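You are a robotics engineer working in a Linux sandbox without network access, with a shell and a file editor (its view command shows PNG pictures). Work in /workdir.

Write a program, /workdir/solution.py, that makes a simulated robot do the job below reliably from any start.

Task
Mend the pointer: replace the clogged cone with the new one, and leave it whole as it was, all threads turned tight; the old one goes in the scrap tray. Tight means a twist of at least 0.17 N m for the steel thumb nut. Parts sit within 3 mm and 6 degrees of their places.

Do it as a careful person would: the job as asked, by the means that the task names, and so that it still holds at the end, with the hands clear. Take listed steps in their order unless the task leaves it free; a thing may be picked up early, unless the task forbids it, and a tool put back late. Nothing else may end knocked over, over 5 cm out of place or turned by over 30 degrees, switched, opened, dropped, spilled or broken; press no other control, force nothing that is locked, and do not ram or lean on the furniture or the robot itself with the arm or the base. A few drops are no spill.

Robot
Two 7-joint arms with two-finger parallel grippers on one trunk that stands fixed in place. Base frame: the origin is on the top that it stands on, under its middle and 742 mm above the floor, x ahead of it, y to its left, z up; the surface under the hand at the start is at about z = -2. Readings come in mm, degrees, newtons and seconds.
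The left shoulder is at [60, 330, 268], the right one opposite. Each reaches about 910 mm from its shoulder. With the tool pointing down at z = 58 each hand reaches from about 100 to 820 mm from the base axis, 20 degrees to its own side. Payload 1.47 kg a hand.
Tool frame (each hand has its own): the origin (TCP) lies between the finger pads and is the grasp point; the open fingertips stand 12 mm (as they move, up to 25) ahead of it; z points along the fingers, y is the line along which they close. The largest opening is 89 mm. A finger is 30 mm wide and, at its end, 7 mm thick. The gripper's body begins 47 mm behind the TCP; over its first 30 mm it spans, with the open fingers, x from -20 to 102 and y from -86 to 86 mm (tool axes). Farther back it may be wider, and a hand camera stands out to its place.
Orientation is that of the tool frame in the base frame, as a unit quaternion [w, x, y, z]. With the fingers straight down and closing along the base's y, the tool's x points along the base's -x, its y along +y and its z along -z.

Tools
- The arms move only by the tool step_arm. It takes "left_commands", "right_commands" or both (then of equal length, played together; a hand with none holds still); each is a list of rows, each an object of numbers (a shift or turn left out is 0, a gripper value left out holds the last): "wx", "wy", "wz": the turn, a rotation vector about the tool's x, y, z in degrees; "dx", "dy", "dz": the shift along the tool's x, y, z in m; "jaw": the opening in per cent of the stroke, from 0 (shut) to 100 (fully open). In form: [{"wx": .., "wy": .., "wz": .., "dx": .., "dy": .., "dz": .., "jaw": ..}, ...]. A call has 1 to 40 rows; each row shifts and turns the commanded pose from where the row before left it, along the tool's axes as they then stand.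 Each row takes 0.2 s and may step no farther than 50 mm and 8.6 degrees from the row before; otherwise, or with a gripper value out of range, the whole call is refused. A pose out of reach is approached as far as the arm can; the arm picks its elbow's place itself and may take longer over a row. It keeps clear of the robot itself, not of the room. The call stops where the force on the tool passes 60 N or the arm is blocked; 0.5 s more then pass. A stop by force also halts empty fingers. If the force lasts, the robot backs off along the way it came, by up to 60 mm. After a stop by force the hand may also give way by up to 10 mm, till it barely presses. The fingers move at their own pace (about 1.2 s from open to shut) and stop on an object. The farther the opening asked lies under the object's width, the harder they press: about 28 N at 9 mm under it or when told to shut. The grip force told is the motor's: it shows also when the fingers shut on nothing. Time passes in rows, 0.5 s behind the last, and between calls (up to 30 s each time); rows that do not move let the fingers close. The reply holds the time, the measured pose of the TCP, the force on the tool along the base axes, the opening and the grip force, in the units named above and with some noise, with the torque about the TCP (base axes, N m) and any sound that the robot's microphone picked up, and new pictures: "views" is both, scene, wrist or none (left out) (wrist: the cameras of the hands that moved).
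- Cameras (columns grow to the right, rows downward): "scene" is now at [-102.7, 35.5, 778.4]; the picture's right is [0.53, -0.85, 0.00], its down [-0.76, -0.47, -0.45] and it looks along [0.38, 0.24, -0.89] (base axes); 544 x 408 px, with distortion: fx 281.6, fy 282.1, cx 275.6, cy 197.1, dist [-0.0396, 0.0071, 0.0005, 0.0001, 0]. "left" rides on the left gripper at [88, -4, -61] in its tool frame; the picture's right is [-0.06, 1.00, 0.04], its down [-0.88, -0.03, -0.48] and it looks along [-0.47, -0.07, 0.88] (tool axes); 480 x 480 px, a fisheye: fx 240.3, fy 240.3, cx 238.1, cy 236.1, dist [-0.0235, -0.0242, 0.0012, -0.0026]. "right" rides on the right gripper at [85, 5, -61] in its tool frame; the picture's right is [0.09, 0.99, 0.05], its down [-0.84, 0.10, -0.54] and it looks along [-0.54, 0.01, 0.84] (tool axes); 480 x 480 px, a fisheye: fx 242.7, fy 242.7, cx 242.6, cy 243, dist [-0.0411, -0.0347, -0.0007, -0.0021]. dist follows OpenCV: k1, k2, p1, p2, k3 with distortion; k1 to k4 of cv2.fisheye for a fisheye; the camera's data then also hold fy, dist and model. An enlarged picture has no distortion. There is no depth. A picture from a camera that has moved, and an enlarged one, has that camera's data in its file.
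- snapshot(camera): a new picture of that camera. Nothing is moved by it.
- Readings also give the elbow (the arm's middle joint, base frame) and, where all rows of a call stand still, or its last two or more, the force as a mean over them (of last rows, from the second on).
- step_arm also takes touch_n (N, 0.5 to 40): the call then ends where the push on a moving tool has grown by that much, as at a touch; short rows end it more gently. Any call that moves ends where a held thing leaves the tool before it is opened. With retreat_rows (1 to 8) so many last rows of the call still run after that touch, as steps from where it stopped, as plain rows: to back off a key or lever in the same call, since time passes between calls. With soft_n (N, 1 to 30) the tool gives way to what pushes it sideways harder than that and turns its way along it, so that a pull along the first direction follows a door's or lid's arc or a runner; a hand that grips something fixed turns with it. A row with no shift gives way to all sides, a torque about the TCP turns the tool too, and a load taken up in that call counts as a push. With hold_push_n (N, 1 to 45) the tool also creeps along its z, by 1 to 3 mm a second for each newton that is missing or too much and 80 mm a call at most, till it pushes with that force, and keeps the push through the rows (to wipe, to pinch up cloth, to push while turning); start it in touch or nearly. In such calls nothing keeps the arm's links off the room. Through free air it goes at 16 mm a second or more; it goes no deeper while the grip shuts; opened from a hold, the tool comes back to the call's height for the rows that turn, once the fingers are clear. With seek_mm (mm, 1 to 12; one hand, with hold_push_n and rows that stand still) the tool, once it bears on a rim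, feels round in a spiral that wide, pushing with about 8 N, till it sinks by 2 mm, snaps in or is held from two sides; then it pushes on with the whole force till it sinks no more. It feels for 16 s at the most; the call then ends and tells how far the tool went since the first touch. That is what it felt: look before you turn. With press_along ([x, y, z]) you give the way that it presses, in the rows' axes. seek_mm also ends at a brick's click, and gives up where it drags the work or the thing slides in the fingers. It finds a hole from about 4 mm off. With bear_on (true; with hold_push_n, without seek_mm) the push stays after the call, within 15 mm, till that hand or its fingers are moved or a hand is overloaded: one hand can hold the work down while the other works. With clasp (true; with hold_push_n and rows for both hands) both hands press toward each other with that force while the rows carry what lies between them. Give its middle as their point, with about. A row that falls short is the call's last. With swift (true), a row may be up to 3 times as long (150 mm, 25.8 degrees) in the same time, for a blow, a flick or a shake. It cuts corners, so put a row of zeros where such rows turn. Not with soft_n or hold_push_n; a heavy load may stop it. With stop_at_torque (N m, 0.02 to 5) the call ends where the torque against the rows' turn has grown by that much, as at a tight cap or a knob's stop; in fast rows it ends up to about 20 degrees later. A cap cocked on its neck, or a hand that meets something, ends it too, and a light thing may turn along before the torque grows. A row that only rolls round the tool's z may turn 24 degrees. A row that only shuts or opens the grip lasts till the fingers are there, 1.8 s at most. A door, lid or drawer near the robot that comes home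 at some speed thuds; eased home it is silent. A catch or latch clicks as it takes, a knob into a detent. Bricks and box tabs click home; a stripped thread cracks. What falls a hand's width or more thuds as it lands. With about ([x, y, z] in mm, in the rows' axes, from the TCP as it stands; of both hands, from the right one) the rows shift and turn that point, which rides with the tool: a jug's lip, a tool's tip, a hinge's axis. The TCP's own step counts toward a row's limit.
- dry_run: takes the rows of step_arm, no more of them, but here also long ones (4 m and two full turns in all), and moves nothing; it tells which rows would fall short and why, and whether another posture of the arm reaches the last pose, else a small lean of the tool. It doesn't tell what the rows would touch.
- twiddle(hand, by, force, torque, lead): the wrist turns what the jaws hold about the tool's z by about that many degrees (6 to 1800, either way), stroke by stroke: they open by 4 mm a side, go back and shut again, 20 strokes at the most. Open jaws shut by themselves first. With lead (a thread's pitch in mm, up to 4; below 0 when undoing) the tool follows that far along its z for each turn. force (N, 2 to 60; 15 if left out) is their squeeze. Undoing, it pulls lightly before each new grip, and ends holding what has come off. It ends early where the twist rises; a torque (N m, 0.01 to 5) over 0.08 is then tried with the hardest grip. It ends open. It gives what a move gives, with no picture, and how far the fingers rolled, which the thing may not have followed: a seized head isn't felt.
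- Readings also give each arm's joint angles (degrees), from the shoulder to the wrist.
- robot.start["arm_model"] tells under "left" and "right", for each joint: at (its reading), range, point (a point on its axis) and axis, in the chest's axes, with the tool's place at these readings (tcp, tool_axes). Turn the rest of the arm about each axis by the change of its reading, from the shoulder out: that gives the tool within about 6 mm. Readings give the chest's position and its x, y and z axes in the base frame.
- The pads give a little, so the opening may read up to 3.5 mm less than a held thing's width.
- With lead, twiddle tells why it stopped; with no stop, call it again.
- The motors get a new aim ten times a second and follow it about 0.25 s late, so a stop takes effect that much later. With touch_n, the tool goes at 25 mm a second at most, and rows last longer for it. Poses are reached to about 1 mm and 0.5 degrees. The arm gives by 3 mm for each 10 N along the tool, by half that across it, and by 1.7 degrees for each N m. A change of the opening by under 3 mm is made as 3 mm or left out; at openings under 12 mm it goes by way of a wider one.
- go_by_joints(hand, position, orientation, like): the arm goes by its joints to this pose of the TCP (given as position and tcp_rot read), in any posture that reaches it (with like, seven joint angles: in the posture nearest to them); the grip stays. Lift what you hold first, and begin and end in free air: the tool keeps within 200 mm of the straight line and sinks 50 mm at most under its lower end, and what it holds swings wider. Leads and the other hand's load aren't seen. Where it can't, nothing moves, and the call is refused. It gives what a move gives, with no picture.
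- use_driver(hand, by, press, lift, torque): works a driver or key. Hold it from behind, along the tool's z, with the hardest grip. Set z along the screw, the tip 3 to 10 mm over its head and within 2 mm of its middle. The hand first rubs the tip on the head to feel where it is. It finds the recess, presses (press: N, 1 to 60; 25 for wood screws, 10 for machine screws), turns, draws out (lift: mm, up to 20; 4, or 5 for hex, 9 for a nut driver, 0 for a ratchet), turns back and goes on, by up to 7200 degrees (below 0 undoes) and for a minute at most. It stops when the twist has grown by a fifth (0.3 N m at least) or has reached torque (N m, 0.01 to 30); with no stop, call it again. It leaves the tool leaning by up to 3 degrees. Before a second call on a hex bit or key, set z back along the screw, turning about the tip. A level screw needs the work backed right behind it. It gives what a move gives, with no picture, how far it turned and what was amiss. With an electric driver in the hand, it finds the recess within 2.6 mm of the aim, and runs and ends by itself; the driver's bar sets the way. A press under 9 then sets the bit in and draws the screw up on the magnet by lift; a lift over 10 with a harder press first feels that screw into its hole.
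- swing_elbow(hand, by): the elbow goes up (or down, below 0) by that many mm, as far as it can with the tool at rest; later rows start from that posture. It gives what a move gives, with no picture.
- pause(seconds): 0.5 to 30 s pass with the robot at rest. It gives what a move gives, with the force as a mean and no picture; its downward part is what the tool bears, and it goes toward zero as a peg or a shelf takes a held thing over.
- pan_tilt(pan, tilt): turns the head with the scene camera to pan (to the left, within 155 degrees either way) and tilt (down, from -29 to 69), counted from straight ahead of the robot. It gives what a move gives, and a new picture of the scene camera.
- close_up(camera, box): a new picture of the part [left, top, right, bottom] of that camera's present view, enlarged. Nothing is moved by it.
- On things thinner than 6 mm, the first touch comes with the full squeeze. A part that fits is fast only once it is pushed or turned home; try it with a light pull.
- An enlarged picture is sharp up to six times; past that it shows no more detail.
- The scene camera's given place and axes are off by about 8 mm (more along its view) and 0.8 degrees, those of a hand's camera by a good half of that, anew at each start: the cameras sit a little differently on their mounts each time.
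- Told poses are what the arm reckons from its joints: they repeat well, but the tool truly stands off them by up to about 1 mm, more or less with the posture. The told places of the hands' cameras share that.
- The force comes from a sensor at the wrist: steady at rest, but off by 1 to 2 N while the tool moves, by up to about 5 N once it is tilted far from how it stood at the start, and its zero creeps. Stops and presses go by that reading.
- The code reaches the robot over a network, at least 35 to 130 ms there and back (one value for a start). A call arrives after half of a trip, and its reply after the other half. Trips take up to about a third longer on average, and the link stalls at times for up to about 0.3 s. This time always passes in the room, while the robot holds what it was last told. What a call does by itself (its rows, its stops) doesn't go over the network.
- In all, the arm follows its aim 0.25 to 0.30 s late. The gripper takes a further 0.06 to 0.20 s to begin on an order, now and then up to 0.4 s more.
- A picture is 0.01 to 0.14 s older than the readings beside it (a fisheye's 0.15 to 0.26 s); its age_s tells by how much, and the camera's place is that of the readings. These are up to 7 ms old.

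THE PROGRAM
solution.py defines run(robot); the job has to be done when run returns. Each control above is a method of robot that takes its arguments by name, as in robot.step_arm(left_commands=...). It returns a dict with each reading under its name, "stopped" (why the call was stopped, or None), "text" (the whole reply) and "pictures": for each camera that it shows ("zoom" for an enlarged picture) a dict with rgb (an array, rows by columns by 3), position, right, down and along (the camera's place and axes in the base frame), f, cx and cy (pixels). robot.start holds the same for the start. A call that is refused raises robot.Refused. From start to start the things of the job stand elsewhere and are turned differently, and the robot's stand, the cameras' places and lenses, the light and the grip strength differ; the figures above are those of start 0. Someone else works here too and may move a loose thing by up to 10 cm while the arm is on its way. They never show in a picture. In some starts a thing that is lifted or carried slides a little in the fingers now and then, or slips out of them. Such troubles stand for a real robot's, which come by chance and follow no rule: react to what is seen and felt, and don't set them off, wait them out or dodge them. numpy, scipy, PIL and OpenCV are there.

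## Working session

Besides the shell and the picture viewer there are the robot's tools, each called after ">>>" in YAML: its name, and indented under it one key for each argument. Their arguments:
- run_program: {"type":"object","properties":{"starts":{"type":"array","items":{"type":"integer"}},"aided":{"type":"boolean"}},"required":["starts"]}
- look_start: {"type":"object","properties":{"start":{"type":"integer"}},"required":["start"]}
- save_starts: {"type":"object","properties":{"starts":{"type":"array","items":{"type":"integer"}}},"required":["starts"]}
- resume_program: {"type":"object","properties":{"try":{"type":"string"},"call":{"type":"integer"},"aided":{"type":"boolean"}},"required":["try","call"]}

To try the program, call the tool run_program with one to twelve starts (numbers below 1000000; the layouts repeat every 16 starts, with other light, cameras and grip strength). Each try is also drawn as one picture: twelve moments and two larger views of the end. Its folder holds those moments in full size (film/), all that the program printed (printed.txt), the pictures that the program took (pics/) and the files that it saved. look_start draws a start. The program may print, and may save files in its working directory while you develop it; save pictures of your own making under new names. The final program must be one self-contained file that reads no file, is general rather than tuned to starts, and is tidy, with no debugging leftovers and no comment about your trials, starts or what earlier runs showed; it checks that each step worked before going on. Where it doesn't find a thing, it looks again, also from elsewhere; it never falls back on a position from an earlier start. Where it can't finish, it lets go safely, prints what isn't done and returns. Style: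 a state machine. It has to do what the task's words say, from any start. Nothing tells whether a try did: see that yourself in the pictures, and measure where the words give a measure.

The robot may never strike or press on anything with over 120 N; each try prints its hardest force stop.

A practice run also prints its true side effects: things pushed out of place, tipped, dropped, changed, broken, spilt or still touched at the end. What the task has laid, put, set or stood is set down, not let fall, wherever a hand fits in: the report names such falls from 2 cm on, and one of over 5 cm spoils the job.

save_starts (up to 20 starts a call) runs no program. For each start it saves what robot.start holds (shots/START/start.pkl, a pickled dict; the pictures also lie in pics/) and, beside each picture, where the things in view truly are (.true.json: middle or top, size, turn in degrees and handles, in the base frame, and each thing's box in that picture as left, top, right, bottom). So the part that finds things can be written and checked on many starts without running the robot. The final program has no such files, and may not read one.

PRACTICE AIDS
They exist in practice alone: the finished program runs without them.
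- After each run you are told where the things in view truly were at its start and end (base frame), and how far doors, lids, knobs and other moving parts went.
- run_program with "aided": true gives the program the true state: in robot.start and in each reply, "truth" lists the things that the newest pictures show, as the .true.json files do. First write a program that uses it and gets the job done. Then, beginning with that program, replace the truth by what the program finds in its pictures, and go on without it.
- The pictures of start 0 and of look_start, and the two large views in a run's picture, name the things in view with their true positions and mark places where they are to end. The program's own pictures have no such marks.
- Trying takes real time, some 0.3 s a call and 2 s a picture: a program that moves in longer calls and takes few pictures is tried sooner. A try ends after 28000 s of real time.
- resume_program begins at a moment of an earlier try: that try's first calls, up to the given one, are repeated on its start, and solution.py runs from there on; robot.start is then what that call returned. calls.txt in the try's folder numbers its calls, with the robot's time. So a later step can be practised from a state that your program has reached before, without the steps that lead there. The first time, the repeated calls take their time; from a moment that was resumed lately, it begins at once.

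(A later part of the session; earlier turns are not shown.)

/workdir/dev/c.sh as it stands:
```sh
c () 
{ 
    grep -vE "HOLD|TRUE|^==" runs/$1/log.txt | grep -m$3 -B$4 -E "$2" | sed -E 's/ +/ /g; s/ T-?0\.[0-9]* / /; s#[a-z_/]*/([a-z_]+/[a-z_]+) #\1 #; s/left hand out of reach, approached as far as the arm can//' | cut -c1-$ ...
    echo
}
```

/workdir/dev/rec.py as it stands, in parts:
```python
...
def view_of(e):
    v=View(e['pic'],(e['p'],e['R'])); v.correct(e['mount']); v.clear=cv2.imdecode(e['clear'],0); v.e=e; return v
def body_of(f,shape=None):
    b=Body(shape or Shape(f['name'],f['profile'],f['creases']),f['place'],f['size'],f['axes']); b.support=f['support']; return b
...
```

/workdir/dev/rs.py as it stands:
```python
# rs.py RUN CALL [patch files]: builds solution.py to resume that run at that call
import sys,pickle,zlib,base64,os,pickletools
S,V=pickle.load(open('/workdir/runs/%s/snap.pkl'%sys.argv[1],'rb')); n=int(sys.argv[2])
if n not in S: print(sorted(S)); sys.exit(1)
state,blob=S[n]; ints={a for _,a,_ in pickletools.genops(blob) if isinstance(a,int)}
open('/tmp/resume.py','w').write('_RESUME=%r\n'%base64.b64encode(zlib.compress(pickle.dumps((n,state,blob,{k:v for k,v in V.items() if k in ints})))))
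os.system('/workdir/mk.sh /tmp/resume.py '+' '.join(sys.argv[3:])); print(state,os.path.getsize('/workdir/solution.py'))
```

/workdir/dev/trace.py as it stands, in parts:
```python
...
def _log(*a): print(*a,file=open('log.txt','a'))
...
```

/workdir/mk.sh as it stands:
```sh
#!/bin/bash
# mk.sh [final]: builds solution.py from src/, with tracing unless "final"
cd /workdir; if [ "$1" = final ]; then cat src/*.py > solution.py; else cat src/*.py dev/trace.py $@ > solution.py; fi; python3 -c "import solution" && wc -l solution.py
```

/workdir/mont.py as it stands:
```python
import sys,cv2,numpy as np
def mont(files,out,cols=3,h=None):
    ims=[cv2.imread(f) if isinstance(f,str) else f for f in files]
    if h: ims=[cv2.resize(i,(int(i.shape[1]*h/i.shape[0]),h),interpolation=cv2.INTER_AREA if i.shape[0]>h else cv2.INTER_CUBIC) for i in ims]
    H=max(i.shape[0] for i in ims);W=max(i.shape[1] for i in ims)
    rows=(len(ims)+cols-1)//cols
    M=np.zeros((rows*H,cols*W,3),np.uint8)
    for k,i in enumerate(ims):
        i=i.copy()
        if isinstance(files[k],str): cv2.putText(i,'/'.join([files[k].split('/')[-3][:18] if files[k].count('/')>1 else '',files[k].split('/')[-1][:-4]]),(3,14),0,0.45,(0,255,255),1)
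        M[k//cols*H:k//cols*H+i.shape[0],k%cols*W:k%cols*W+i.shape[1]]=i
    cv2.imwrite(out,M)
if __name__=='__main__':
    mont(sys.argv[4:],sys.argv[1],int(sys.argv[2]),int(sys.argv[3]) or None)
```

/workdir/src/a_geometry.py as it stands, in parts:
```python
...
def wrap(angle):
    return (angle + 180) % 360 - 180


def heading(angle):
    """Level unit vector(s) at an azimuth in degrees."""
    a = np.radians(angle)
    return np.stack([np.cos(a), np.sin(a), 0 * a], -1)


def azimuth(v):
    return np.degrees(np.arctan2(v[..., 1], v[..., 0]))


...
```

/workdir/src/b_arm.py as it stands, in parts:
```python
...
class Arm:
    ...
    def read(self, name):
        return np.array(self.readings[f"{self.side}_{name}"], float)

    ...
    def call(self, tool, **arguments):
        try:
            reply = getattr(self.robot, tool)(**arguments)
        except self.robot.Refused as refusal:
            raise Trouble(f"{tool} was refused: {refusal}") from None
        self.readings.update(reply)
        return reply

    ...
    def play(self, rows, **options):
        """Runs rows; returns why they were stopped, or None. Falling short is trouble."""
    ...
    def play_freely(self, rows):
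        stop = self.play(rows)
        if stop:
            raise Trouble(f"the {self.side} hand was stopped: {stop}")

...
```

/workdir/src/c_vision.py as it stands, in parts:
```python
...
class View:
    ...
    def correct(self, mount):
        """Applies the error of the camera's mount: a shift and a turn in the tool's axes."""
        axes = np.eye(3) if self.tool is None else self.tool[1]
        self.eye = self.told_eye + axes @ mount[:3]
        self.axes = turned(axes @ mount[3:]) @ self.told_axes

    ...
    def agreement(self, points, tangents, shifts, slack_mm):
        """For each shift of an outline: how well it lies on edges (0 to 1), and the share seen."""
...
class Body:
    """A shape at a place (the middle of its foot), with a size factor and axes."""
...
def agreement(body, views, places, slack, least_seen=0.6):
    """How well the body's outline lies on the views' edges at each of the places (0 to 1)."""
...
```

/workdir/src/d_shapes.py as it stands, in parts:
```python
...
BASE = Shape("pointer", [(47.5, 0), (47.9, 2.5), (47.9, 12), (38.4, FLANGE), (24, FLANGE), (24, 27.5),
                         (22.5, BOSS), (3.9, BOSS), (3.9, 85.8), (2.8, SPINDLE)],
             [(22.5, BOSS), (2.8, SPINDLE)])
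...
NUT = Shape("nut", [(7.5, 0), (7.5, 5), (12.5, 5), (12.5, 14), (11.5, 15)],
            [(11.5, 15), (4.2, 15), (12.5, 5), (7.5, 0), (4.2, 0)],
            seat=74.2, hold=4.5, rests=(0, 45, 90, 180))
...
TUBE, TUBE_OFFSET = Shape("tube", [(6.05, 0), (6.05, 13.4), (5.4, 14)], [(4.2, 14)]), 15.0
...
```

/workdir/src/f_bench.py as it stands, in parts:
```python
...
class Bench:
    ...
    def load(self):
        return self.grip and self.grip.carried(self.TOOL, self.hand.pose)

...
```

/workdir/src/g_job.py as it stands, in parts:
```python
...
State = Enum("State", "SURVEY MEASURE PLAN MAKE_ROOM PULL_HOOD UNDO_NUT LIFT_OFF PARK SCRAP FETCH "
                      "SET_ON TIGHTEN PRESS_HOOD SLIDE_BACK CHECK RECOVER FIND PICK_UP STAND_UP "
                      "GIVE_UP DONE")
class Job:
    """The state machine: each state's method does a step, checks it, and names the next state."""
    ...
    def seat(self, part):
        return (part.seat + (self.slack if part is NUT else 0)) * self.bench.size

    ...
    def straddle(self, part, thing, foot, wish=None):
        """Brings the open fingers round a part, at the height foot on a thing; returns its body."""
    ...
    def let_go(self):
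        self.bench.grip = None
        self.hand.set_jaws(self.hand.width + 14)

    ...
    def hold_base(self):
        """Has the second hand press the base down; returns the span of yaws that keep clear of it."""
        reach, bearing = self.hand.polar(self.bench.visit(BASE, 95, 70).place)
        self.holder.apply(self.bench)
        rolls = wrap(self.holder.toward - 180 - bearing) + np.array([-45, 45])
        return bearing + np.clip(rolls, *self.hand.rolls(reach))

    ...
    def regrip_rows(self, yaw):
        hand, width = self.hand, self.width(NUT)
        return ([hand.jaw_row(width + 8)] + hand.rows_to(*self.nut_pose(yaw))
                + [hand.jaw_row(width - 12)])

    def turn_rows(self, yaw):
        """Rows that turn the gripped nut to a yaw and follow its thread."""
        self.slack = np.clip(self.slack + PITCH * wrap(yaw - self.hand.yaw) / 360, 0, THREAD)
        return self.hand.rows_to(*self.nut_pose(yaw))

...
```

```bash
cd /workdir && dev/sm 049; dev/l 049_start38 "== make_room" 16 130; . dev/c.sh; grep -B6 -A22 "held thing left" runs/049_start38/log.txt | head -34 | sed -E 's/ J \[[^]]*\]//; s/ +/ /g; s#[a-z_/]*/([a-z_]+/[a-z_]+) #\1 #' | cut -c1-130
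```

```text
28 L12 extra  | pop -15. snap 23.9
38 L6 extra make_room measure park fetch set_on recover find fetch set_on slide_back | pop -8.9 snap 5.5
     == set_on 355 the left hand was stopped: stopped in row 5 (left hand): the held thing left the tool; the commande == recover 356
44 L12 extra  | pop -3.6 snap -0.4
== make_room 29
30 t38 l sweep/glide [357. 412.1 156.5] y-124.5 F [ 0.1 -0.2 0.2] T0.01 w88.9 
31 t40 l slide_pointer/move [364.9 423.1 151.7] y-124.5 F [0.3 0.5 0.3] T0.01 w88.9 
32 t43 l slide_pointer/feel_to [364.1 422.7 86.1] y-124.5 F [ 0.6 -0.2 0. ] T0.00 w88.9 
33 t48 l slide_pointer/feel_to [364.2 422.6 42.5] y-124.5 F [-0.2 -0.3 1. ] T0.00 w88.9 TOUCH
34 t49 l slide_pointer/move [364.9 423.3 46.1] y-124.5 F [ 0.6 -0.3 0.2] T-0.02 w88.9 
35 t51 l shut_on/set_jaws [364.4 423.1 46.3] y-124.5 F [-1.7 0.7 0.9] T0.02 w51.5 
36 t52 l slide_pointer/move [364.4 423. 46.3] y-124.5 F [ 0.5 0.9 -3. ] T0.02 w51.5 
37 t56 l slide_pointer/feel_to [341.5 373.3 46.1] y-124.6 F [-0.2 2.4 0.4] T0.02 w51.5 
 TRUE pointer hood [334.0, 362.0, 57.0] -88.0 0 [13.0, 101.0]
 TRUE pointer base [334.0, 362.0, 35.0] -88.0 0 [-7.0, 78.0]
38 t57 l slide_pointer/feel_to [341.6 372.8 46.1] y-124.5 F [-1.1 2.5 0.3] T0.01 w51.5 
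39 t58 l slide_pointer/move [341.3 373. 46.2] y-124.5 F [ 1.7 -0.8 0.2] T0.03 w51.5 
40 t59 l let_go/set_jaws [341.3 373.1 47. ] y-124.5 F [0.3 0.2 0.4] T0.00 w65.5 
41 t62 l make_room/slide_pointer [355.9 412.1 156.6] y-124.5 F [0.4 0.1 0. ] T0.01 w66.0 
== measure 41
353 t606 l straddle/feel_to [275.3 479.8 62.2] y-116.1 F [ 0.2 -0.3 0.7] T0.00 w70.7 
354 t608 l shut_on/set_jaws [275.3 479.8 62.3] y-116.1 F [ 0.1 -0.5 0.8] T-0.01 w52.0 
 TRUE pointer hood [275.0, 480.0, 37.0] -95.0 0 [-7.0, 80.0]
 355 fit clasp hood [275.28 479.92 -6.52] d [-0.01 -0.01 0. ] size 0.967 tilt 0.0 sup 0.95 agree 0.71
== plan 355
== set_on 355
356 t609 l carry/glide [277.8 472.4 102.9] y-115.6 F [-0.1 -0.4 -0.1] T-0.01 w40.8 stopped in row 5 (left hand): the held thing le
 TRUE pointer hood [278.0, 471.0, 37.0] -80.0 0 [-7.0, 80.0]
!! TROUBLE the left hand was stopped: stopped in row 5 (left hand): the held thing left the tool; the commanded pose is now the me
== recover 356
357 t610 l recover [277.7 472.5 102.7] y-115.6 F [-0.1 -0.3 0. ] T-0.01 w40.8 
358 t612 l recover/set_jaws [277.7 472.5 102.7] y-115.6 F [-0.1 -0.2 0.3] T-0.01 w62.4 
359 t613 l rise/move [278.1 472.7 148.7] y-115.6 F [-0.1 0.1 0.2] T-0.01 w62.9 
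360 t614 l recover/move [278.1 472.8 148.6] y-115.6 F [-0.1 0.3 0.3] T-0.01 w62.9 
== plan 360
== find 360
361 t618 l sweep/glide [272.2 116.9 330.8] y-135.0 F [ 0.4 -0.4 0. ] T-0.01 w62.9 
362 t619 l change_posture/take_posture [272. 117.2 329.4] y-134.7 F [ 0.1 -0.6 0. ] T-0.01 w62.4 
363 t624 l change_posture/take_posture [222.1 167.3 330. ] y-135.3 F [ 0.3 -0.3 0.5] T0.00 w62.9 
364 t628 l sweep/glide [252.3 455.8 188.6] y-36.7 F [ 0.6 -0.2 0.3] T-0.01 w69.7 
365 t629 l sweep/glide [251.7 456.5 148.8] y-36.7 F [0.1 0.1 0.3] T-0.01 w69.7 
367 t633 l sweep/glide [251.7 455.8 148.9] y-116.8 F [ 0.5 -0.2 0.5] T-0.01 w69.7 
 examine hood [277.74 472.58 34.03] [277.78 469.86 30.65] toward 0 score 1.88 sup 0.97 pres 1.00 red 0 tilt 0 alt 0.55/90
== plan 368
== fetch 368
369 t636 l sweep/glide [278.6 469.8 149. ] y-67.2 F [ 0.1 -0.1 -0.1] T-0.01 w69.7 
 370 fit look_at hood [277.91 470.1 -6.52] d [ 0.13 -0.77 0. ] size 0.967 tilt 0.0 sup 0.80 agree 0.91
371 t638 l sweep/glide [277.6 470. 148.7] y-101.3 F [ 0. -0.4 0.6] T0.00 w69.7 
 372 fit look_at hood [277.73 470.13 -6.52] d [-0.17 0.03 0. ] size 0.967 tilt 0.0 sup 0.94 agree 0.90
373 t639 l straddle/move [278. 470.2 113.1] y-101.2 F [ 0.3 -0.1 0.7] T0.00 w69.7 
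 374 fit look_at hood [277.7 469.98 -6.52] d [-0.04 -0.15 0. ] size 0.967 tilt 0.0 sup 0.96 agree 0.88
```

```bash
cd /workdir && for r in 046_start23 047_start33 049_start44; do echo $r; grep " l tighten " runs/$r/log.txt | tail -9 | sed -E 's/ J \[[^]]*\]//; s/ +/ /g' | cut -c1-130; done; grep -E "TRUE pointer (hood|base)|^== (pull|park|fetch|set_on|press)" runs/046_start59/log.txt | awk '{k=$0} {print}' | sed -E 's/ +/ /g' | cut -c1-70 | uniq | tail -22
```

```text
046_start23
385 t658 l tighten [305.6 74. 98.5] y-76.1 F [2.4 0.8 0.3] T0.00 w25.2 
386 t660 l tighten [303.7 74.8 98.1] y-166.4 F [-2. 4.3 0.7] T0.01 w25.2 
387 t663 l tighten [305.3 73.6 98.4] y-75.9 F [2.8 0.5 0.8] T0.01 w25.2 
388 t664 l tighten [303.6 74.8 98.3] y-166.4 F [-1.4 2.9 0.6] T0.06 w25.2 
389 t667 l tighten [305.4 73.9 97.8] y-76.0 F [3. 0.4 0.7] T0.03 w25.2 
390 t668 l tighten [305.1 74.1 97.4] y-88.1 F [ 1.1 -0.4 0.5] T-0.36 w24.8 stopped in row 2 (left hand): the torque grew by the am
391 t671 l tighten [305.3 73.6 101.1] y-75.5 F [3.5 0.8 0.9] T0.41 w25.5 
392 t672 l tighten [305.1 73.9 101.1] y-77.7 F [ 3.5 -0.2 0.6] T0.42 w25.5 
393 t672 l tighten [305.1 74.2 101.3] y-80.7 F [2.8 1.9 0.8] T0.45 w25.5 
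047_start33
344 t602 l tighten [253.4 345.2 101.7] y-40.7 F [ 1.1 2.2 -0.5] T0.03 w24.0 
345 t603 l tighten [253.4 345.2 101.7] y-43.3 F [-0.2 0.7 -0.2] T-0.14 w24.0 
346 t604 l tighten [253.4 345.2 101.7] y-46.4 F [-1.8 0.2 -0.5] T0.15 w24.0 
347 t605 l tighten [253.4 345.2 101.7] y-49.2 F [-0.6 0.8 -0.4] T-0.04 w24.0 
348 t606 l tighten [253.4 345.2 101.7] y-52.2 F [ 1.3 2.1 -0.7] T0.32 w24.0 
349 t606 l tighten [253.4 345.3 101.7] y-55.2 F [-2.2 0.1 0.4] T-0.02 w24.0 
350 t607 l tighten [253.4 345.3 101.7] y-58.2 F [-1.7 0.9 0.3] T-0.04 w24.0 
351 t608 l tighten [253.4 345.3 101.7] y-61.0 F [-0.6 0.6 -0.6] T0.14 w24.0 
352 t609 l tighten [253.5 345.3 101.7] y-63.8 F [-0.2 1.2 -0.7] T0.61 w24.0 
049_start44
311 t556 l tighten [281.6 450.7 95.4] y-140.8 F [-0.5 -1.6 0.1] T-0.02 w24.4 
312 t559 l tighten [281.3 451. 96.1] y-50.7 F [0. 0.9 0.5] T0.01 w24.4 
313 t560 l tighten [281.5 450.9 95.8] y-141.0 F [0.3 3. 1.3] T0.01 w24.4 
314 t563 l tighten [281.5 450.7 95. ] y-50.9 F [ 0.6 0.3 -0.1] T0.00 w24.4 
315 t565 l tighten [281.4 450.6 95.2] y-111.2 F [-1.1 -0.4 0.9] T-0.21 w24.4 stopped in row 4 (left hand): the torque grew by the 
316 t568 l tighten [281.2 451.5 97.8] y-50.4 F [-1.7 2.2 0. ] T-0.01 w24.4 
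317 t569 l tighten [281.6 451.1 97.8] y-53.1 F [-1. 0.4 -0.1] T0.24 w24.4 
318 t570 l tighten [281.5 451. 97.8] y-56.1 F [-1.2 0. 0. ] T0.24 w24.4 
319 t571 l tighten [281.5 451. 97.8] y-58.9 F [-0.8 -0.2 0.1] T0.34 w24.4 
== set_on 237
 TRUE pointer base [188.0, 187.0, 40.0] -76.0 0 [-4.0, 83.0]
 TRUE pointer base [188.0, 187.0, 40.0] -77.0 0 [-4.0, 83.0]
 TRUE pointer base [188.0, 188.0, 40.0] -77.0 0 [-4.0, 83.0]
== set_on 254
 TRUE pointer base [188.0, 188.0, 40.0] -78.0 0 [-4.0, 83.0]
 TRUE pointer base [188.0, 189.0, 40.0] -78.0 0 [-4.0, 83.0]
 TRUE pointer base [188.0, 190.0, 40.0] -78.0 0 [-4.0, 83.0]
 TRUE pointer base [188.0, 190.0, 40.0] -79.0 0 [-4.0, 83.0]
== fetch 354
== set_on 364
 TRUE pointer hood [170.0, 164.0, 166.0] -68.0 0 [121.0, 212.0]
 TRUE pointer hood [188.0, 190.0, 166.0] -68.0 0 [121.0, 212.0]
 TRUE pointer hood [188.0, 190.0, 132.0] -68.0 0 [87.0, 178.0]
 TRUE pointer hood [189.0, 189.0, 132.0] -68.0 0 [87.0, 177.0]
 TRUE pointer hood [189.0, 190.0, 125.0] -68.0 0 [79.0, 170.0]
 TRUE pointer hood [188.0, 190.0, 64.0] -68.0 0 [18.0, 109.0]
== press_hood 378
 TRUE pointer hood [189.0, 190.0, 64.0] -68.0 0 [18.0, 109.0]
 TRUE pointer hood [189.0, 190.0, 63.0] -68.0 0 [18.0, 109.0]
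 TRUE pointer hood [189.0, 190.0, 63.0] -68.0 1 [18.0, 109.0]
 TRUE pointer hood [188.0, 190.0, 62.0] -68.0 0 [17.0, 107.0]
```

```bash
cd /workdir && cat > dev/tq <<'E'
#!/usr/bin/env python3
import sys,glob,re
for pre in sys.argv[1:]:
  for d in sorted(glob.glob('/workdir/runs/%s*'%pre)):
    try: L=open(d+'/log.txt').read().split('\n')
    except OSError: continue
    out=[];on=False;pre_=[]
    for l in L:
        m=re.match(r'\d+ t\d+ l tighten\S* \[.*?\] y(\S+) F .* T(\S+) w',l)
        if m:
            if 'torque grew' in l: on=True; out.append('(%s) STOP'%' '.join(pre_[-3:]))
            (out if on else pre_).append('%d'%(100*float(m.group(2))))
        elif on and 'TRUE steel' in l: out.append('[%d]'%float(l.split(']')[1].split()[0]))
        elif l.startswith('=='): on=False
    if out: print(d.split('/')[-1],*out)
E
chmod +x dev/tq; dev/tq 044 046 047 049 | cut -c1-260; ls notes* *.md 2>/dev/null
```

```text
044_start17 (1 1 2) STOP -17 [-45] -5 [-44] 31 [-47] 24 0 -1
044_start19 (0 3 1) STOP -1 [-37] 2 23 16 13 11 13 [-38] 26 28 [-39] 0 0
044_start23 (1 2 1) STOP -2 [-10] 4 21 [-13] 25 [-15] 23 [-18] 30 [-21] 1 0
044_start24 (-1 1 -2) STOP -4 [84] -3 [85] 1 [83] 3 [80] 7 [77] 7 [76] 12 [74] 14 [71] 20 [70] 26 [68] 30 [66] -1 -2 [66]
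044_start25 (2 2 1) STOP -14 [60] 0 15 [59] 12 12 15 24 [57] 24 [55] 22 [53] 28 [51] 1 0
044_start26 (1 0 -1) STOP -18 [4] -16 13 7 18 21 [2] 24 [0] 34 [-1] -1 -1
044_start29 (5 5 4) STOP -5 [109] 5 16 [107] 14 [103] 18 [101] 32 [98] 2 2
044_start32 (1 -1 1) STOP -4 [92] 18 11 19 26 [91] 28 [90] 0 0
044_start59 (2 3 1) STOP -6 [38] -1 10 [35] 18 [32] 13 [30] 30 [27] 31 [24] 0 0
044_start69 (1 0 1) STOP -1 [67] -1 5 [64] 0 [61] 15 [58] 8 [55] 28 [53] 28 [51] 0 0 [50]
046_start19 (1 0 1) STOP -14 [0] -2 14 19 [-1] 21 [-3] 26 [-5] 30 [-7] -1 -1
046_start22 (-1 0 -1) STOP -12 [116] -1 15 [113] 25 [111] 19 [109] 24 22 [108] 19 24 28 [106] -1 -1
046_start23 (1 6 3) STOP -36 [106] 41 42 45 1 [105] 1
046_start26 (-1 -1 2) STOP -11 [-2] 3 15 [-5] 4 [-7] 10 [-10] 24 [-12] 18 17 18 [-13] 9 21 26 32 [-15] -1 0
046_start59 (3 3 2) STOP 16 [-62] 3 18 [-65] 19 [-67] 33 [-70] 1 [-71] 0
046_start69 (0 2 2) STOP 4 [151] 2 -2 [148] 11 [146] 9 14 [145] 14 [143] 23 [141] 23 [139] 31 [137] 1 0 [137]
047_start33 (1 3 1) STOP -11 [97] 3 -14 [94] 15 [91] -4 [88] 32 [85] -2 [82] -4 [80] 14 [77] 61 [74] 0 0
047_start42 (1 0 0) STOP 10 [49] -11 17 [46] 25 [43] 35 [40] 0 0
049_start28 (1 0 1) STOP -3 [-33] -6 24 [-36] 28 [-38] 0 0 [-38]
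049_start38 (0 3 1) STOP -1 [115] 2 14 9 6 [114] 13 17 25 [113] 26 [111] -1 -2
049_start44 (1 1 0) STOP -21 [-7] -1 24 [-8] 24 [-9] 34 [-11] -1 0
```

```bash
cd /workdir && grep -n "== tighten" runs/046_start23/log.txt runs/047_start33/log.txt; cat > /tmp/p.py <<'E'
def _t(self):
    hand, (last, first) = self.hand, self.hold_base()
    self.straddle(NUT, BASE, self.seat(NUT), (first + last) / 2)
    for _ in range(int(3600 / (first - last))):
        hand.play_freely(self.regrip_rows(first))
        if hand.play(self.turn_rows(last), stop_at_torque=0.09):
            break
    self.slack=0.0
    def show(tag):
        a=hand.read('torque')[2]; hand.play([{}]*3); b=hand.read('torque')[2]; txt=hand.readings['text']
        hand.call('pause',seconds=0.5); c=hand.read('torque')[2]
        print(tag,'%.0f'%hand.yaw,'nut',_T['steel thumb nut'][1],'base',_T['pointer base'][1],a,b,c,hand.force,'R',self.holder.arm.read('torque')[2])
        return txt
    show('stop')
    hand.play_freely(self.regrip_rows(first)); _log(show('regrip'))
    for yaw in np.arange(first, last, -3.0)[:22]:
        hand.play_freely(self.turn_rows(yaw - 3)); show('')
    self.let_go()
    return State.DONE
Job.tighten=_t
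E
python3 dev/rs.py 047_start33 $(grep "== tighten" runs/047_start33/log.txt | awk '{print $3}') /tmp/p.py
```

```text
runs/046_start23/log.txt:481:== tighten 315
runs/047_start33/log.txt:410:== tighten 276
1913 solution.py
plan 2314211
```

>>> resume_program:
  try: "047_start33"
  call: 276
  aided: true

```text
start 33: the program ran to its end; ended at 678 s after 139 calls; force stops 0; side effects: lp base is still touched; picture: runs/050_start33/film.png
truly, at the start (base frame, mm): new cone middle [247.0, 512.0, 13.0], turned -169.0 degrees; pointer hood middle [228.0, 343.0, 64.0], turned -87.0 degrees; scrap tray top [299.0, 207.0, 2.0], turned -95.0 degrees; tone block middle [465.0, 31.0, 9.0], turned 47.0 degrees; tone block middle [377.0, 73.0, 9.0], turned -131.0 degrees; tone block middle [485.0, -100.0, 9.0], turned 165.0 degrees; tone block middle [279.0, 76.0, 9.0], turned -58.0 degrees; tone scale frame middle [333.0, -120.0, 5.0], turned -77.0 degrees; scrap tray middle [299.0, 207.0, 12.0], turned -95.0 degrees; tone block middle [474.0, -228.0, 9.0], turned -77.0 degrees; pointer base middle [228.0, 343.0, 41.0], turned -87.0 degrees
truly, at the end (base frame, mm): new cone middle [254.0, 346.0, 42.0], turned -127.0 degrees; clamp collar middle [253.0, 346.0, 64.0], turned -93.0 degrees; steel thumb nut middle [253.0, 345.0, 79.0], turned 65.0 degrees; pointer hood middle [199.0, 450.0, 43.0], turned -95.0 degrees; clogged cone middle [301.0, 209.0, 17.0], turned -119.0 degrees; scrap tray top [299.0, 207.0, 2.0], turned -95.0 degrees; pointer base middle [253.0, 345.0, 41.0], turned -88.0 degrees; scrap tray middle [299.0, 207.0, 12.0], turned -95.0 degrees; tone block middle [279.0, 76.0, 9.0], turned -58.0 degrees; leaflet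 middle [463.0, 480.0, 138.0], turned -83.0 degrees; tone block middle [377.0, 73.0, 9.0], turned -131.0 degrees; tone block middle [465.0, 31.0, 9.0], turned 47.0 degrees; tone scale frame middle [333.0, -120.0, 5.0], turned -77.0 degrees
stop -64 nut 95.0 base -87.0 0.08 0.16 0.15 [ 1.5  2.8 -0.5] R 0.1
regrip -41 nut 95.0 base -87.0 0.16 -0.05 -0.12 [ 0.   2.7 -0.4] R 0.02
 -44 nut 93.0 base -87.0 -0.03 0.18 -0.11 [ 0.5  1.3 -0.6] R 0.03
 -47 nut 90.0 base -87.0 0.2 0.15 -0.13 [ 0.1  0.7 -0.8] R 0.03
 -50 nut 87.0 base -87.0 0.06 -0.17 0.05 [-0.2  0.8 -0.6] R 0.03
 -53 nut 84.0 base -87.0 -0.14 -0.01 -0.19 [-0.1  0.8 -0.5] R 0.01
 -56 nut 81.0 base -87.0 0.4 0.01 0.07 [-0.9  1.3 -0.5] R 0.01
 -59 nut 79.0 base -87.0 0.46 0.21 0.08 [ 0.4  1.2 -0.7] R 0.02
 -62 nut 76.0 base -87.0 0.47 0.04 -0.04 [-0.3  1.  -0.1] R -0.02
 -65 nut 74.0 base -87.0 0.57 0.42 0.02 [ 0.3  0.8 -0.3] R 0.0
 -68 nut 72.0 base -87.0 0.64 0.21 0.5 [ 1.3  1.3 -0.7] R 0.0
 -71 nut 71.0 base -87.0 0.62 0.41 0.04 [-2.1  0.8  0.2] R -0.05
 -74 nut 70.0 base -88.0 0.57 0.25 0.21 [ 0.8  0.7 -0.6] R -0.02
 -77 nut 69.0 base -88.0 0.51 0.34 0.09 [-0.3  1.  -0.5] R -0.04
 -80 nut 68.0 base -88.0 0.51 0.48 0.11 [-0.6  0.9 -0.5] R -0.02
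 -83 nut 68.0 base -88.0 0.5 0.15 0.01 [-0.4  1.6 -0.5] R -0.02
 -86 nut 68.0 base -88.0 0.48 0.2 -0.09 [-0.9  1.  -0.5] R -0.04
 -89 nut 67.0 base -88.0 0.44 0.12 0.0 [-1.   1.2 -0.6] R -0.02
 -92 nut 67.0 base -88.0 0.4 0.17 0.36 [ 0.4  1.2 -0.6] R 0.01
 -95 nut 67.0 base -88.0 0.29 0.14 0.03 [-1.1  0.8 -0.6] R 0.04
 -98 nut 66.0 base -88.0 0.44 0.17 -0.11 [-1.4  1.7 -0.5] R -0.04
 -101 nut 66.0 base -88.0 0.48 0.02 0.29 [-0.4  0.4 -0.4] R -0.01
 -104 nut 66.0 base -88.0 0.62 0.07 0.05 [-1.7  2.8  0.4] R -0.06
 -107 nut 65.0 base -88.0 0.6 0.23 0.41 [-0.1  0.7 -0.6] R 0.06
```

```bash
cd /workdir && cat > /tmp/p.py <<'E'
def _t(self):
    hand, (last, first) = self.hand, self.hold_base()
    self.straddle(NUT, BASE, self.seat(NUT), (first + last) / 2)
    for _ in range(int(3600 / (first - last))):
        hand.play_freely(self.regrip_rows(first))
        if hand.play(self.turn_rows(last), stop_at_torque=0.09):
            break
    self.slack=0.0
    def show(tag):
        print(tag,'%.0f'%hand.yaw,'nut',_T['steel thumb nut'][1],'base',_T['pointer base'][1],hand.read('torque')[2],hand.read('grasp_force'),[l for l in hand.readings['text'].split('\n') if l.startswith('heard')],(hand.readings['stopped'] or '')[:200])
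    show('stop')
    hand.play_freely(self.regrip_rows(first)); show('regrip')
    for yaw in np.arange(first, last, -9.0)[:5]:
        hand.play_freely([r for k in (3,6,9) for r in self.turn_rows(yaw - k)]); show('')
    hand.play_freely(self.regrip_rows((first+last)/2))
    for tq in (0.25,0.5,0.8,2.0):
        r=hand.call('twiddle',hand='left',by=40,force=60,torque=tq); show('tw%.2f'%tq); print(r['text'].split('\n')[0][:300])
    return State.DONE
Job.tighten=_t
E
python3 dev/rs.py 047_start33 276 /tmp/p.py
```

```text
1912 solution.py
plan 2314346
```

>>> resume_program:
  try: "047_start33"
  call: 276
  aided: true

```text
start 33: the program ran to its end; ended at 655 s after 78 calls; force stops 0; side effects: lp base is still touched; picture: runs/051_start33/film.png
truly, at the start (base frame, mm): new cone middle [247.0, 512.0, 13.0], turned -169.0 degrees; pointer hood middle [228.0, 343.0, 64.0], turned -87.0 degrees; scrap tray top [299.0, 207.0, 2.0], turned -95.0 degrees; tone block middle [465.0, 31.0, 9.0], turned 47.0 degrees; tone block middle [377.0, 73.0, 9.0], turned -131.0 degrees; tone block middle [485.0, -100.0, 9.0], turned 165.0 degrees; tone block middle [279.0, 76.0, 9.0], turned -58.0 degrees; tone scale frame middle [333.0, -120.0, 5.0], turned -77.0 degrees; scrap tray middle [299.0, 207.0, 12.0], turned -95.0 degrees; tone block middle [474.0, -228.0, 9.0], turned -77.0 degrees; pointer base middle [228.0, 343.0, 41.0], turned -87.0 degrees
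truly, at the end (base frame, mm): new cone middle [253.0, 346.0, 42.0], turned -124.0 degrees; clamp collar middle [253.0, 345.0, 64.0], turned -90.0 degrees; steel thumb nut middle [253.0, 345.0, 79.0], turned 68.0 degrees; pointer hood middle [199.0, 450.0, 43.0], turned -95.0 degrees; clogged cone middle [301.0, 209.0, 17.0], turned -119.0 degrees; scrap tray top [299.0, 207.0, 2.0], turned -95.0 degrees; pointer base middle [253.0, 345.0, 41.0], turned -87.0 degrees; scrap tray middle [299.0, 207.0, 12.0], turned -95.0 degrees; tone block middle [279.0, 76.0, 9.0], turned -58.0 degrees; leaflet middle [463.0, 480.0, 138.0], turned -83.0 degrees; tone block middle [377.0, 73.0, 9.0], turned -131.0 degrees; tone block middle [465.0, 31.0, 9.0], turned 47.0 degrees; tone scale frame middle [333.0, -120.0, 5.0], turned -77.0 degrees
stop -67 nut 99.0 base -87.0 -0.03 27.6 [] stopped in row 3 (left hand): the torque grew by the amount asked; the commanded pose is now the measured one
regrip -41 nut 99.0 base -87.0 0.02 27.9 [] 
 -50 nut 90.0 base -87.0 0.26 27.8 [] 
 -59 nut 81.0 base -87.0 0.44 28.2 [] 
 -68 nut 73.0 base -87.0 0.44 28.0 [] 
 -77 nut 71.0 base -87.0 0.49 28.3 [] 
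 -86 nut 71.0 base -87.0 0.39 27.7 [] 
tw0.25 -86 nut 71.0 base -87.0 0.0 0.1 [] the twist at the wrist rose to the torque asked for
t: 624.6
tw0.50 -86 nut 70.0 base -87.0 0.0 0.0 [] 
t: 640.9
tw0.80 -86 nut 69.0 base -87.0 0.0 0.1 [] 
t: 648.3
tw2.00 -86 nut 68.0 base -87.0 0.0 0.0 [] 
t: 654.5
```

```bash
cd /workdir && python3 - <<'E'
s=open('/tmp/p.py').read()
a=s.index("    hand.play_freely(self.regrip_rows(first)); show('regrip')"); b=s.index("    hand.play_freely(self.regrip_rows((first+last)/2))")
s=s[:a]+s[b:]
s=s.replace("(0.25,0.5,0.8,2.0)","(0.1,0.17,0.22,0.26,0.3,0.35,0.4,0.45)").replace("; print(r['text'].split('\\n')[0][:300])","; _log(r['text'])")
open('/tmp/p.py','w').write(s)
E
python3 dev/rs.py 047_start33 276 /tmp/p.py
```

```text
1909 solution.py
plan 2314143
```

>>> resume_program:
  try: "047_start33"
  call: 276
  aided: true

```text
start 33: the program ran to its end; ended at 711 s after 76 calls; force stops 0; side effects: lp base is still touched; picture: runs/052_start33/film.png
truly, at the start (base frame, mm): new cone middle [247.0, 512.0, 13.0], turned -169.0 degrees; pointer hood middle [228.0, 343.0, 64.0], turned -87.0 degrees; scrap tray top [299.0, 207.0, 2.0], turned -95.0 degrees; tone block middle [465.0, 31.0, 9.0], turned 47.0 degrees; tone block middle [377.0, 73.0, 9.0], turned -131.0 degrees; tone block middle [485.0, -100.0, 9.0], turned 165.0 degrees; tone block middle [279.0, 76.0, 9.0], turned -58.0 degrees; tone scale frame middle [333.0, -120.0, 5.0], turned -77.0 degrees; scrap tray middle [299.0, 207.0, 12.0], turned -95.0 degrees; tone block middle [474.0, -228.0, 9.0], turned -77.0 degrees; pointer base middle [228.0, 343.0, 41.0], turned -87.0 degrees
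truly, at the end (base frame, mm): new cone middle [254.0, 346.0, 42.0], turned -124.0 degrees; clamp collar middle [254.0, 346.0, 64.0], turned -89.0 degrees; steel thumb nut middle [254.0, 345.0, 79.0], turned 71.0 degrees; pointer hood middle [199.0, 450.0, 43.0], turned -95.0 degrees; clogged cone middle [301.0, 209.0, 17.0], turned -119.0 degrees; scrap tray top [299.0, 207.0, 2.0], turned -95.0 degrees; pointer base middle [254.0, 345.0, 41.0], turned -87.0 degrees; scrap tray middle [299.0, 207.0, 12.0], turned -95.0 degrees; tone block middle [279.0, 76.0, 9.0], turned -58.0 degrees; leaflet middle [463.0, 480.0, 138.0], turned -83.0 degrees; tone block middle [377.0, 73.0, 9.0], turned -131.0 degrees; tone block middle [465.0, 31.0, 9.0], turned 47.0 degrees; tone scale frame middle [333.0, -120.0, 5.0], turned -77.0 degrees
stop -66 nut 98.0 base -87.0 0.11 27.9 [] stopped in row 3 (left hand): the torque grew by the amount asked; the commanded pose is now the measured one
tw0.10 -86 nut 97.0 base -87.0 0.0 0.0 [] the twist at the wrist rose to the torque asked for
tw0.17 -86 nut 91.0 base -87.0 -0.01 0.0 [] the twist at the wrist rose to the torque asked for
tw0.22 -86 nut 85.0 base -87.0 0.0 0.1 [] the twist at the wrist rose to the torque asked for
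tw0.26 -86 nut 85.0 base -87.0 0.01 0.1 [] the twist at the wrist rose to the torque asked for
tw0.30 -86 nut 72.0 base -87.0 0.01 0.1 [] the twist at the wrist rose to the torque asked for
tw0.35 -86 nut 71.0 base -87.0 0.0 0.2 [] the twist at the wrist rose to the torque asked for
tw0.40 -86 nut 71.0 base -87.0 0.01 0.1 [] the twist at the wrist rose to the torque asked for
tw0.45 -86 nut 71.0 base -87.0 0.01 0.0 [] the twist at the wrist rose to the torque asked for
```

```bash
cd /workdir && cat > dev/hy <<'E'
#!/usr/bin/env python3
import sys,glob,re
for pre in sys.argv[1:]:
  o=[]
  for d in sorted(glob.glob('/workdir/runs/%s*'%pre)):
    try: L=open(d+'/log.txt').read().split('\n')
    except OSError: continue
    if not any(l.startswith('== check') for l in L) or not L[0].startswith('== survey'): continue
    y=lambda n:[float(l.split(']')[1].split()[0]) for l in L if 'TRUE pointer '+n in l]
    h,b=y('hood'),y('base'); o.append('%s(L%d): h%+d b%+d'%(d.split('start')[-1],int(d.split('start')[-1])%16,h[-1]-h[0],b[-1]-b[0]))
  print(pre,' | '.join(o))
E
chmod +x dev/hy; dev/hy 037 038 039 040 041 042 043 044 046 047 049; grep -E "TRUE pointer hood|^== (pull|park 6|fetch 354)|^3(5[5-9]|6[0-7]) " runs/046_start59/log.txt | sed -E 's/ J \[[^]]*\]//; s/ +/ /g; s#[a-z_/]*/([a-z_]+/[a-z_]+) #\1 #' | cut -c1-90 | head -32; grep "TRUE clogged\|TRUE scrap" runs/046_start22/log.txt | tail -3
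```

```text
037 5(L5): h-2 b+1 | 7(L7): h+0 b+0
038 11(L11): h+9 b+0 | 12(L12): h-3 b+0 | 21(L5): h+1 b+0 | 3(L3): h-1 b-1
039 
040 0(L0): h+3 b-1 | 1(L1): h+1 b-1 | 10(L10): h+0 b+2 | 13(L13): h+0 b-1 | 14(L14): h+1 b-1 | 15(L15): h-2 b+0 | 2(L2): h+2 b+0 | 4(L4): h-3 b+1 | 6(L6): h+2 b+0 | 9(L9): h-1 b+0
041 2(L2): h+1 b+0 | 3(L3): h-1 b-1 | 9(L9): h-1 b+0
042 
043 18(L2): h-1 b+3
044 17(L1): h+0 b+0 | 19(L3): h+0 b-1 | 23(L7): h+2 b+0 | 24(L8): h+0 b-1 | 25(L9): h-2 b+0 | 26(L10): h+0 b+1 | 29(L13): h+1 b+0 | 32(L0): h-2 b+0 | 59(L11): h+7 b-2 | 69(L5): h+0 b-1
046 19(L3): h+1 b+0 | 22(L6): h+0 b+0 | 23(L7): h-1 b+0 | 26(L10): h+2 b+1 | 59(L11): h+8 b-3 | 69(L5): h-2 b-1
047 33(L1): h-3 b+0 | 42(L10): h+3 b+0
049 28(L12): h-1 b+0 | 38(L6): h-3 b+0 | 44(L12): h-1 b+0
 TRUE pointer hood [188.0, 185.0, 62.0] -76.0 0 [17.0, 107.0]
== pull_hood 36
 TRUE pointer hood [188.0, 185.0, 67.0] -76.0 0 [22.0, 112.0]
 TRUE pointer hood [188.0, 185.0, 76.0] -76.0 0 [31.0, 121.0]
 TRUE pointer hood [189.0, 187.0, 77.0] -76.0 0 [31.0, 122.0]
 TRUE pointer hood [188.0, 186.0, 76.0] -76.0 0 [31.0, 121.0]
== park 62
 TRUE pointer hood [244.0, 300.0, 81.0] -66.0 0 [36.0, 126.0]
 TRUE pointer hood [244.0, 301.0, 81.0] -66.0 0 [35.0, 126.0]
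 TRUE pointer hood [244.0, 300.0, 47.0] -66.0 0 [2.0, 92.0]
 TRUE pointer hood [244.0, 300.0, 41.0] -66.0 0 [-4.0, 86.0]
== fetch 354
355 t691 l sweep/glide [243.5 301. 152. ] y-108.8 F [ 0.7 0. -0.1] T0.01 w72.0 
357 t692 l sweep/glide [244.8 300.1 152.2] y-125.1 F [ 1.1 -0.5 -0.1] T0.00 w72.0 
359 t694 l straddle/move [244.2 300.6 118.4] y-125.0 F [ 0.7 -0.2 0.1] T0.01 w72.0 
361 t695 l straddle/move [244.2 300.6 108.2] y-125.1 F [ 0.7 -0.4 0. ] T0.01 w72.0 
362 t698 l straddle/feel_to [244.1 300.5 66.6] y-125.0 F [ 0.7 -0.1 0. ] T0.00 w72.0 
363 t700 l shut_on/set_jaws [243.9 300.6 66.5] y-125.0 F [ 1. -0.4 0.8] T0.02 w52.8 
365 t704 l carry/glide [170.3 163.8 191.5] y-126.9 F [ 0.5 -0.1 -1.2] T0.00 w52.8 
 TRUE pointer hood [170.0, 164.0, 166.0] -68.0 0 [121.0, 212.0]
 TRUE pointer hood [188.0, 190.0, 166.0] -68.0 0 [121.0, 212.0]
 TRUE pointer hood [188.0, 190.0, 132.0] -68.0 0 [87.0, 178.0]
 TRUE pointer hood [189.0, 189.0, 132.0] -68.0 0 [87.0, 177.0]
 TRUE pointer hood [189.0, 190.0, 125.0] -68.0 0 [79.0, 170.0]
 TRUE pointer hood [188.0, 190.0, 64.0] -68.0 0 [18.0, 109.0]
 TRUE pointer hood [189.0, 190.0, 64.0] -68.0 0 [18.0, 109.0]
 TRUE pointer hood [189.0, 190.0, 63.0] -68.0 0 [18.0, 109.0]
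 TRUE pointer hood [189.0, 190.0, 63.0] -68.0 1 [18.0, 109.0]
 TRUE pointer hood [188.0, 190.0, 62.0] -68.0 0 [17.0, 107.0]
      TRUE clogged cone [331.0, 226.0, 69.0] -120.0 0 [54.0, 84.0]
      TRUE clogged cone [345.0, 242.0, 68.0] -120.0 0 [53.0, 83.0]
      TRUE clogged cone [323.0, 268.0, 14.0] -140.0 100 [-11.0, 39.0]
```

```bash
cd /workdir && cat dev/rec.py dev/data.py | head -40
```

```text
import sys; sys.path.insert(0,'/workdir/dev')
from data import *
import time
exec(src('a','b','c','d','e','f'))
_s=open('/workdir/dev/ba.py').read(); exec(_s[_s.index('def rays'):_s.index('if __name__')])
def view_of(e):
    v=View(e['pic'],(e['p'],e['R'])); v.correct(e['mount']); v.clear=cv2.imdecode(e['clear'],0); v.e=e; return v
def body_of(f,shape=None):
    b=Body(shape or Shape(f['name'],f['profile'],f['creases']),f['place'],f['size'],f['axes']); b.support=f['support']; return b
def show(v,b=None,txt='',k=2):
    im=draw(v,*([b.outline(v)[0]] if b else []),k=k); cv2.putText(im,txt,(5,15*k),0,.45*k,(0,255,255),k); return im
import pickle,glob,cv2,re,sys,numpy as np
sys.path.insert(0,'/workdir')
from mont import mont
def load(d):
    D=pickle.load(open(d+'/data.pkl','rb'))
    for e in D:
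        if 'pic' in e: e['pic']['rgb']=cv2.imdecode(e['pic']['rgb'],1)
    return D
def runs(*pre): return sorted([d for p in pre for d in glob.glob(f'/workdir/runs/{p}_start*')],key=lambda d:(d.split('/')[-1][:3],int(d.split('start')[-1])))
def bgr(e,txt=None):
    im=np.ascontiguousarray(e['pic']['rgb'][...,::-1])
    if txt: cv2.putText(im,txt,(5,25),0,0.9,(0,255,255),2)
    return im
def src(*names):
    import builtins
    return ''.join(open(f).read() for n in names for f in glob.glob(f'/workdir/src/{n}_*.py'))
def truth(D):
    T={}
    for e in D:
        for t in e.get('truth') or []:
            if 'centre' in t: T.setdefault(t['name'],t)
    return T
def draw(view,*outlines,k=2):
    im=cv2.resize(np.ascontiguousarray(view.picture['rgb'][...,::-1]),None,fx=k,fy=k,interpolation=cv2.INTER_CUBIC)
    for pts,col in zip(outlines,((0,0,255),(0,255,0),(255,0,255))):
        for u,s in zip(view.project(pts),view.sees(pts)):
            cv2.circle(im,tuple(int(v) for v in np.clip((u*k+(k-1)/2)*8,-1e5,1e5)),10,col if s else (255,255,0),-1,cv2.LINE_AA,3)
    return im
np.set_printoptions(precision=2,suppress=True,linewidth=200)
```

```bash
cd /workdir && cat > /tmp/t.py <<'E'
exec(open('/workdir/dev/rec.py').read())
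ims=[]
for run in ('046_start59','044_start17'):
    D=load('runs/'+run)
    for e in D:
        if ('touch_hood' in e['tag'] or ('pull_hood/straddle' in e['tag']) or 'measure' in e['tag'] and 'close' in e['tag'] or ('fetch' in e['tag'] and e['fits'] and e['fits'][-1]['name']=='hood')) and e['fits']:
            v=view_of(e); b=body_of(e['fits'][-1])
            if 'touch' not in e['tag'] and 'measure' in e['tag']: v.correct([x for x in D if 'touch_hood' in x['tag']][0]['mount'])
            be=np.arange(0,360,1.5); sc=agreement(Body(TUBE,b.top,b.size),[v],b.top+TUBE_OFFSET*b.size*heading(be),1.0)
            tr=[t['yaw'] for t in e['truth'] if t['name']=='pointer hood' and 'centre' in t]
            print(run,e['n'],e['tag'][-40:],'yaw %.0f'%(azimuth(e['R'][:,1])-90),'w%.0f'%e['w'],wrap(be[sc.argmax()]),'%.2f'%sc.max(),tr)
            if 'touch_hood' in e['tag'] and len(ims)<3: ims.append(show(v,Body(TUBE,b.top+TUBE_OFFSET*b.size*heading(be[sc.argmax()]),b.size),k=1))
cv2.imwrite('/tmp/a.png',np.hstack(ims))
E
python3 /tmp/t.py
```

```text
046_start59 20 measure/close yaw -138 w89 -72.0 0.70 [-76.0]
046_start59 22 measure/close yaw -108 w89 -72.0 0.58 [-76.0]
046_start59 24 measure/close yaw -108 w89 -76.5 0.61 [-76.0]
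046_start59 26 measure/close yaw -153 w89 -79.5 0.81 [-76.0]
046_start59 28 measure/close yaw -153 w89 -75.0 0.70 [-76.0]
046_start59 30 measure/close yaw -199 w89 -76.5 0.73 [-76.0]
046_start59 32 measure/close yaw -199 w89 -78.0 0.82 [-76.0]
046_start59 34 measure/touch_hood/visit/look_at/close yaw -149 w22 -67.5 0.29 [-76.0]
046_start59 49 pull_hood/straddle/visit/look_at/close yaw -132 w72 -76.5 0.65 [-76.0]
046_start59 51 pull_hood/straddle/look_at/close yaw -132 w72 -76.5 0.69 [-76.0]
046_start59 356 fetch/visit/look_at/close yaw -109 w72 -61.5 0.63 [-66.0]
046_start59 358 fetch/straddle/visit/look_at/close yaw -125 w72 -61.5 0.68 [-66.0]
046_start59 360 fetch/straddle/look_at/close yaw -125 w72 -66.0 0.67 [-66.0]
046_start59 364 fetch/clasp/close yaw -125 w53 -64.5 0.79 [-66.0]
046_start59 381 ress_hood/touch_hood/visit/look_at/close yaw -95 w22 -69.0 0.61 [-68.0]
044_start17 20 measure/close yaw -85 w89 -90.0 0.63 [-87.0]
044_start17 22 measure/close yaw -55 w89 -90.0 0.61 [-87.0]
044_start17 24 measure/close yaw -55 w89 -90.0 0.68 [-87.0]
044_start17 26 measure/close yaw -100 w89 -87.0 0.77 [-87.0]
044_start17 28 measure/close yaw -100 w89 -87.0 0.66 [-87.0]
044_start17 30 measure/close yaw -145 w89 -85.5 0.70 [-87.0]
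044_start17 32 measure/close yaw -145 w89 -81.0 0.72 [-87.0]
044_start17 47 measure/close yaw -86 w89 -88.5 0.58 [-87.0]
044_start17 49 measure/close yaw -56 w89 -96.0 0.65 [-87.0]
044_start17 51 measure/close yaw -56 w89 -91.5 0.68 [-87.0]
044_start17 53 measure/close yaw -101 w89 -87.0 0.79 [-87.0]
044_start17 55 measure/close yaw -101 w89 -84.0 0.62 [-87.0]
044_start17 57 measure/close yaw -146 w89 -81.0 0.67 [-87.0]
044_start17 59 measure/close yaw -145 w89 -87.0 0.68 [-87.0]
044_start17 61 measure/touch_hood/visit/look_at/close yaw -96 w22 -88.5 0.63 [-87.0]
044_start17 76 pull_hood/straddle/visit/look_at/close yaw -89 w70 -87.0 0.62 [-87.0]
044_start17 78 pull_hood/straddle/look_at/close yaw -89 w70 -87.0 0.72 [-87.0]
044_start17 344 fetch/visit/look_at/close yaw -109 w72 -108.0 0.54 [-108.0]
044_start17 346 fetch/straddle/visit/look_at/close yaw -109 w72 -105.0 0.54 [-108.0]
044_start17 348 fetch/straddle/look_at/close yaw -109 w72 -109.5 0.63 [-108.0]
044_start17 352 fetch/clasp/close yaw -109 w53 -109.5 0.64 [-108.0]
044_start17 366 ress_hood/touch_hood/visit/look_at/close yaw -89 w22 -88.5 0.62 [-87.0]
```

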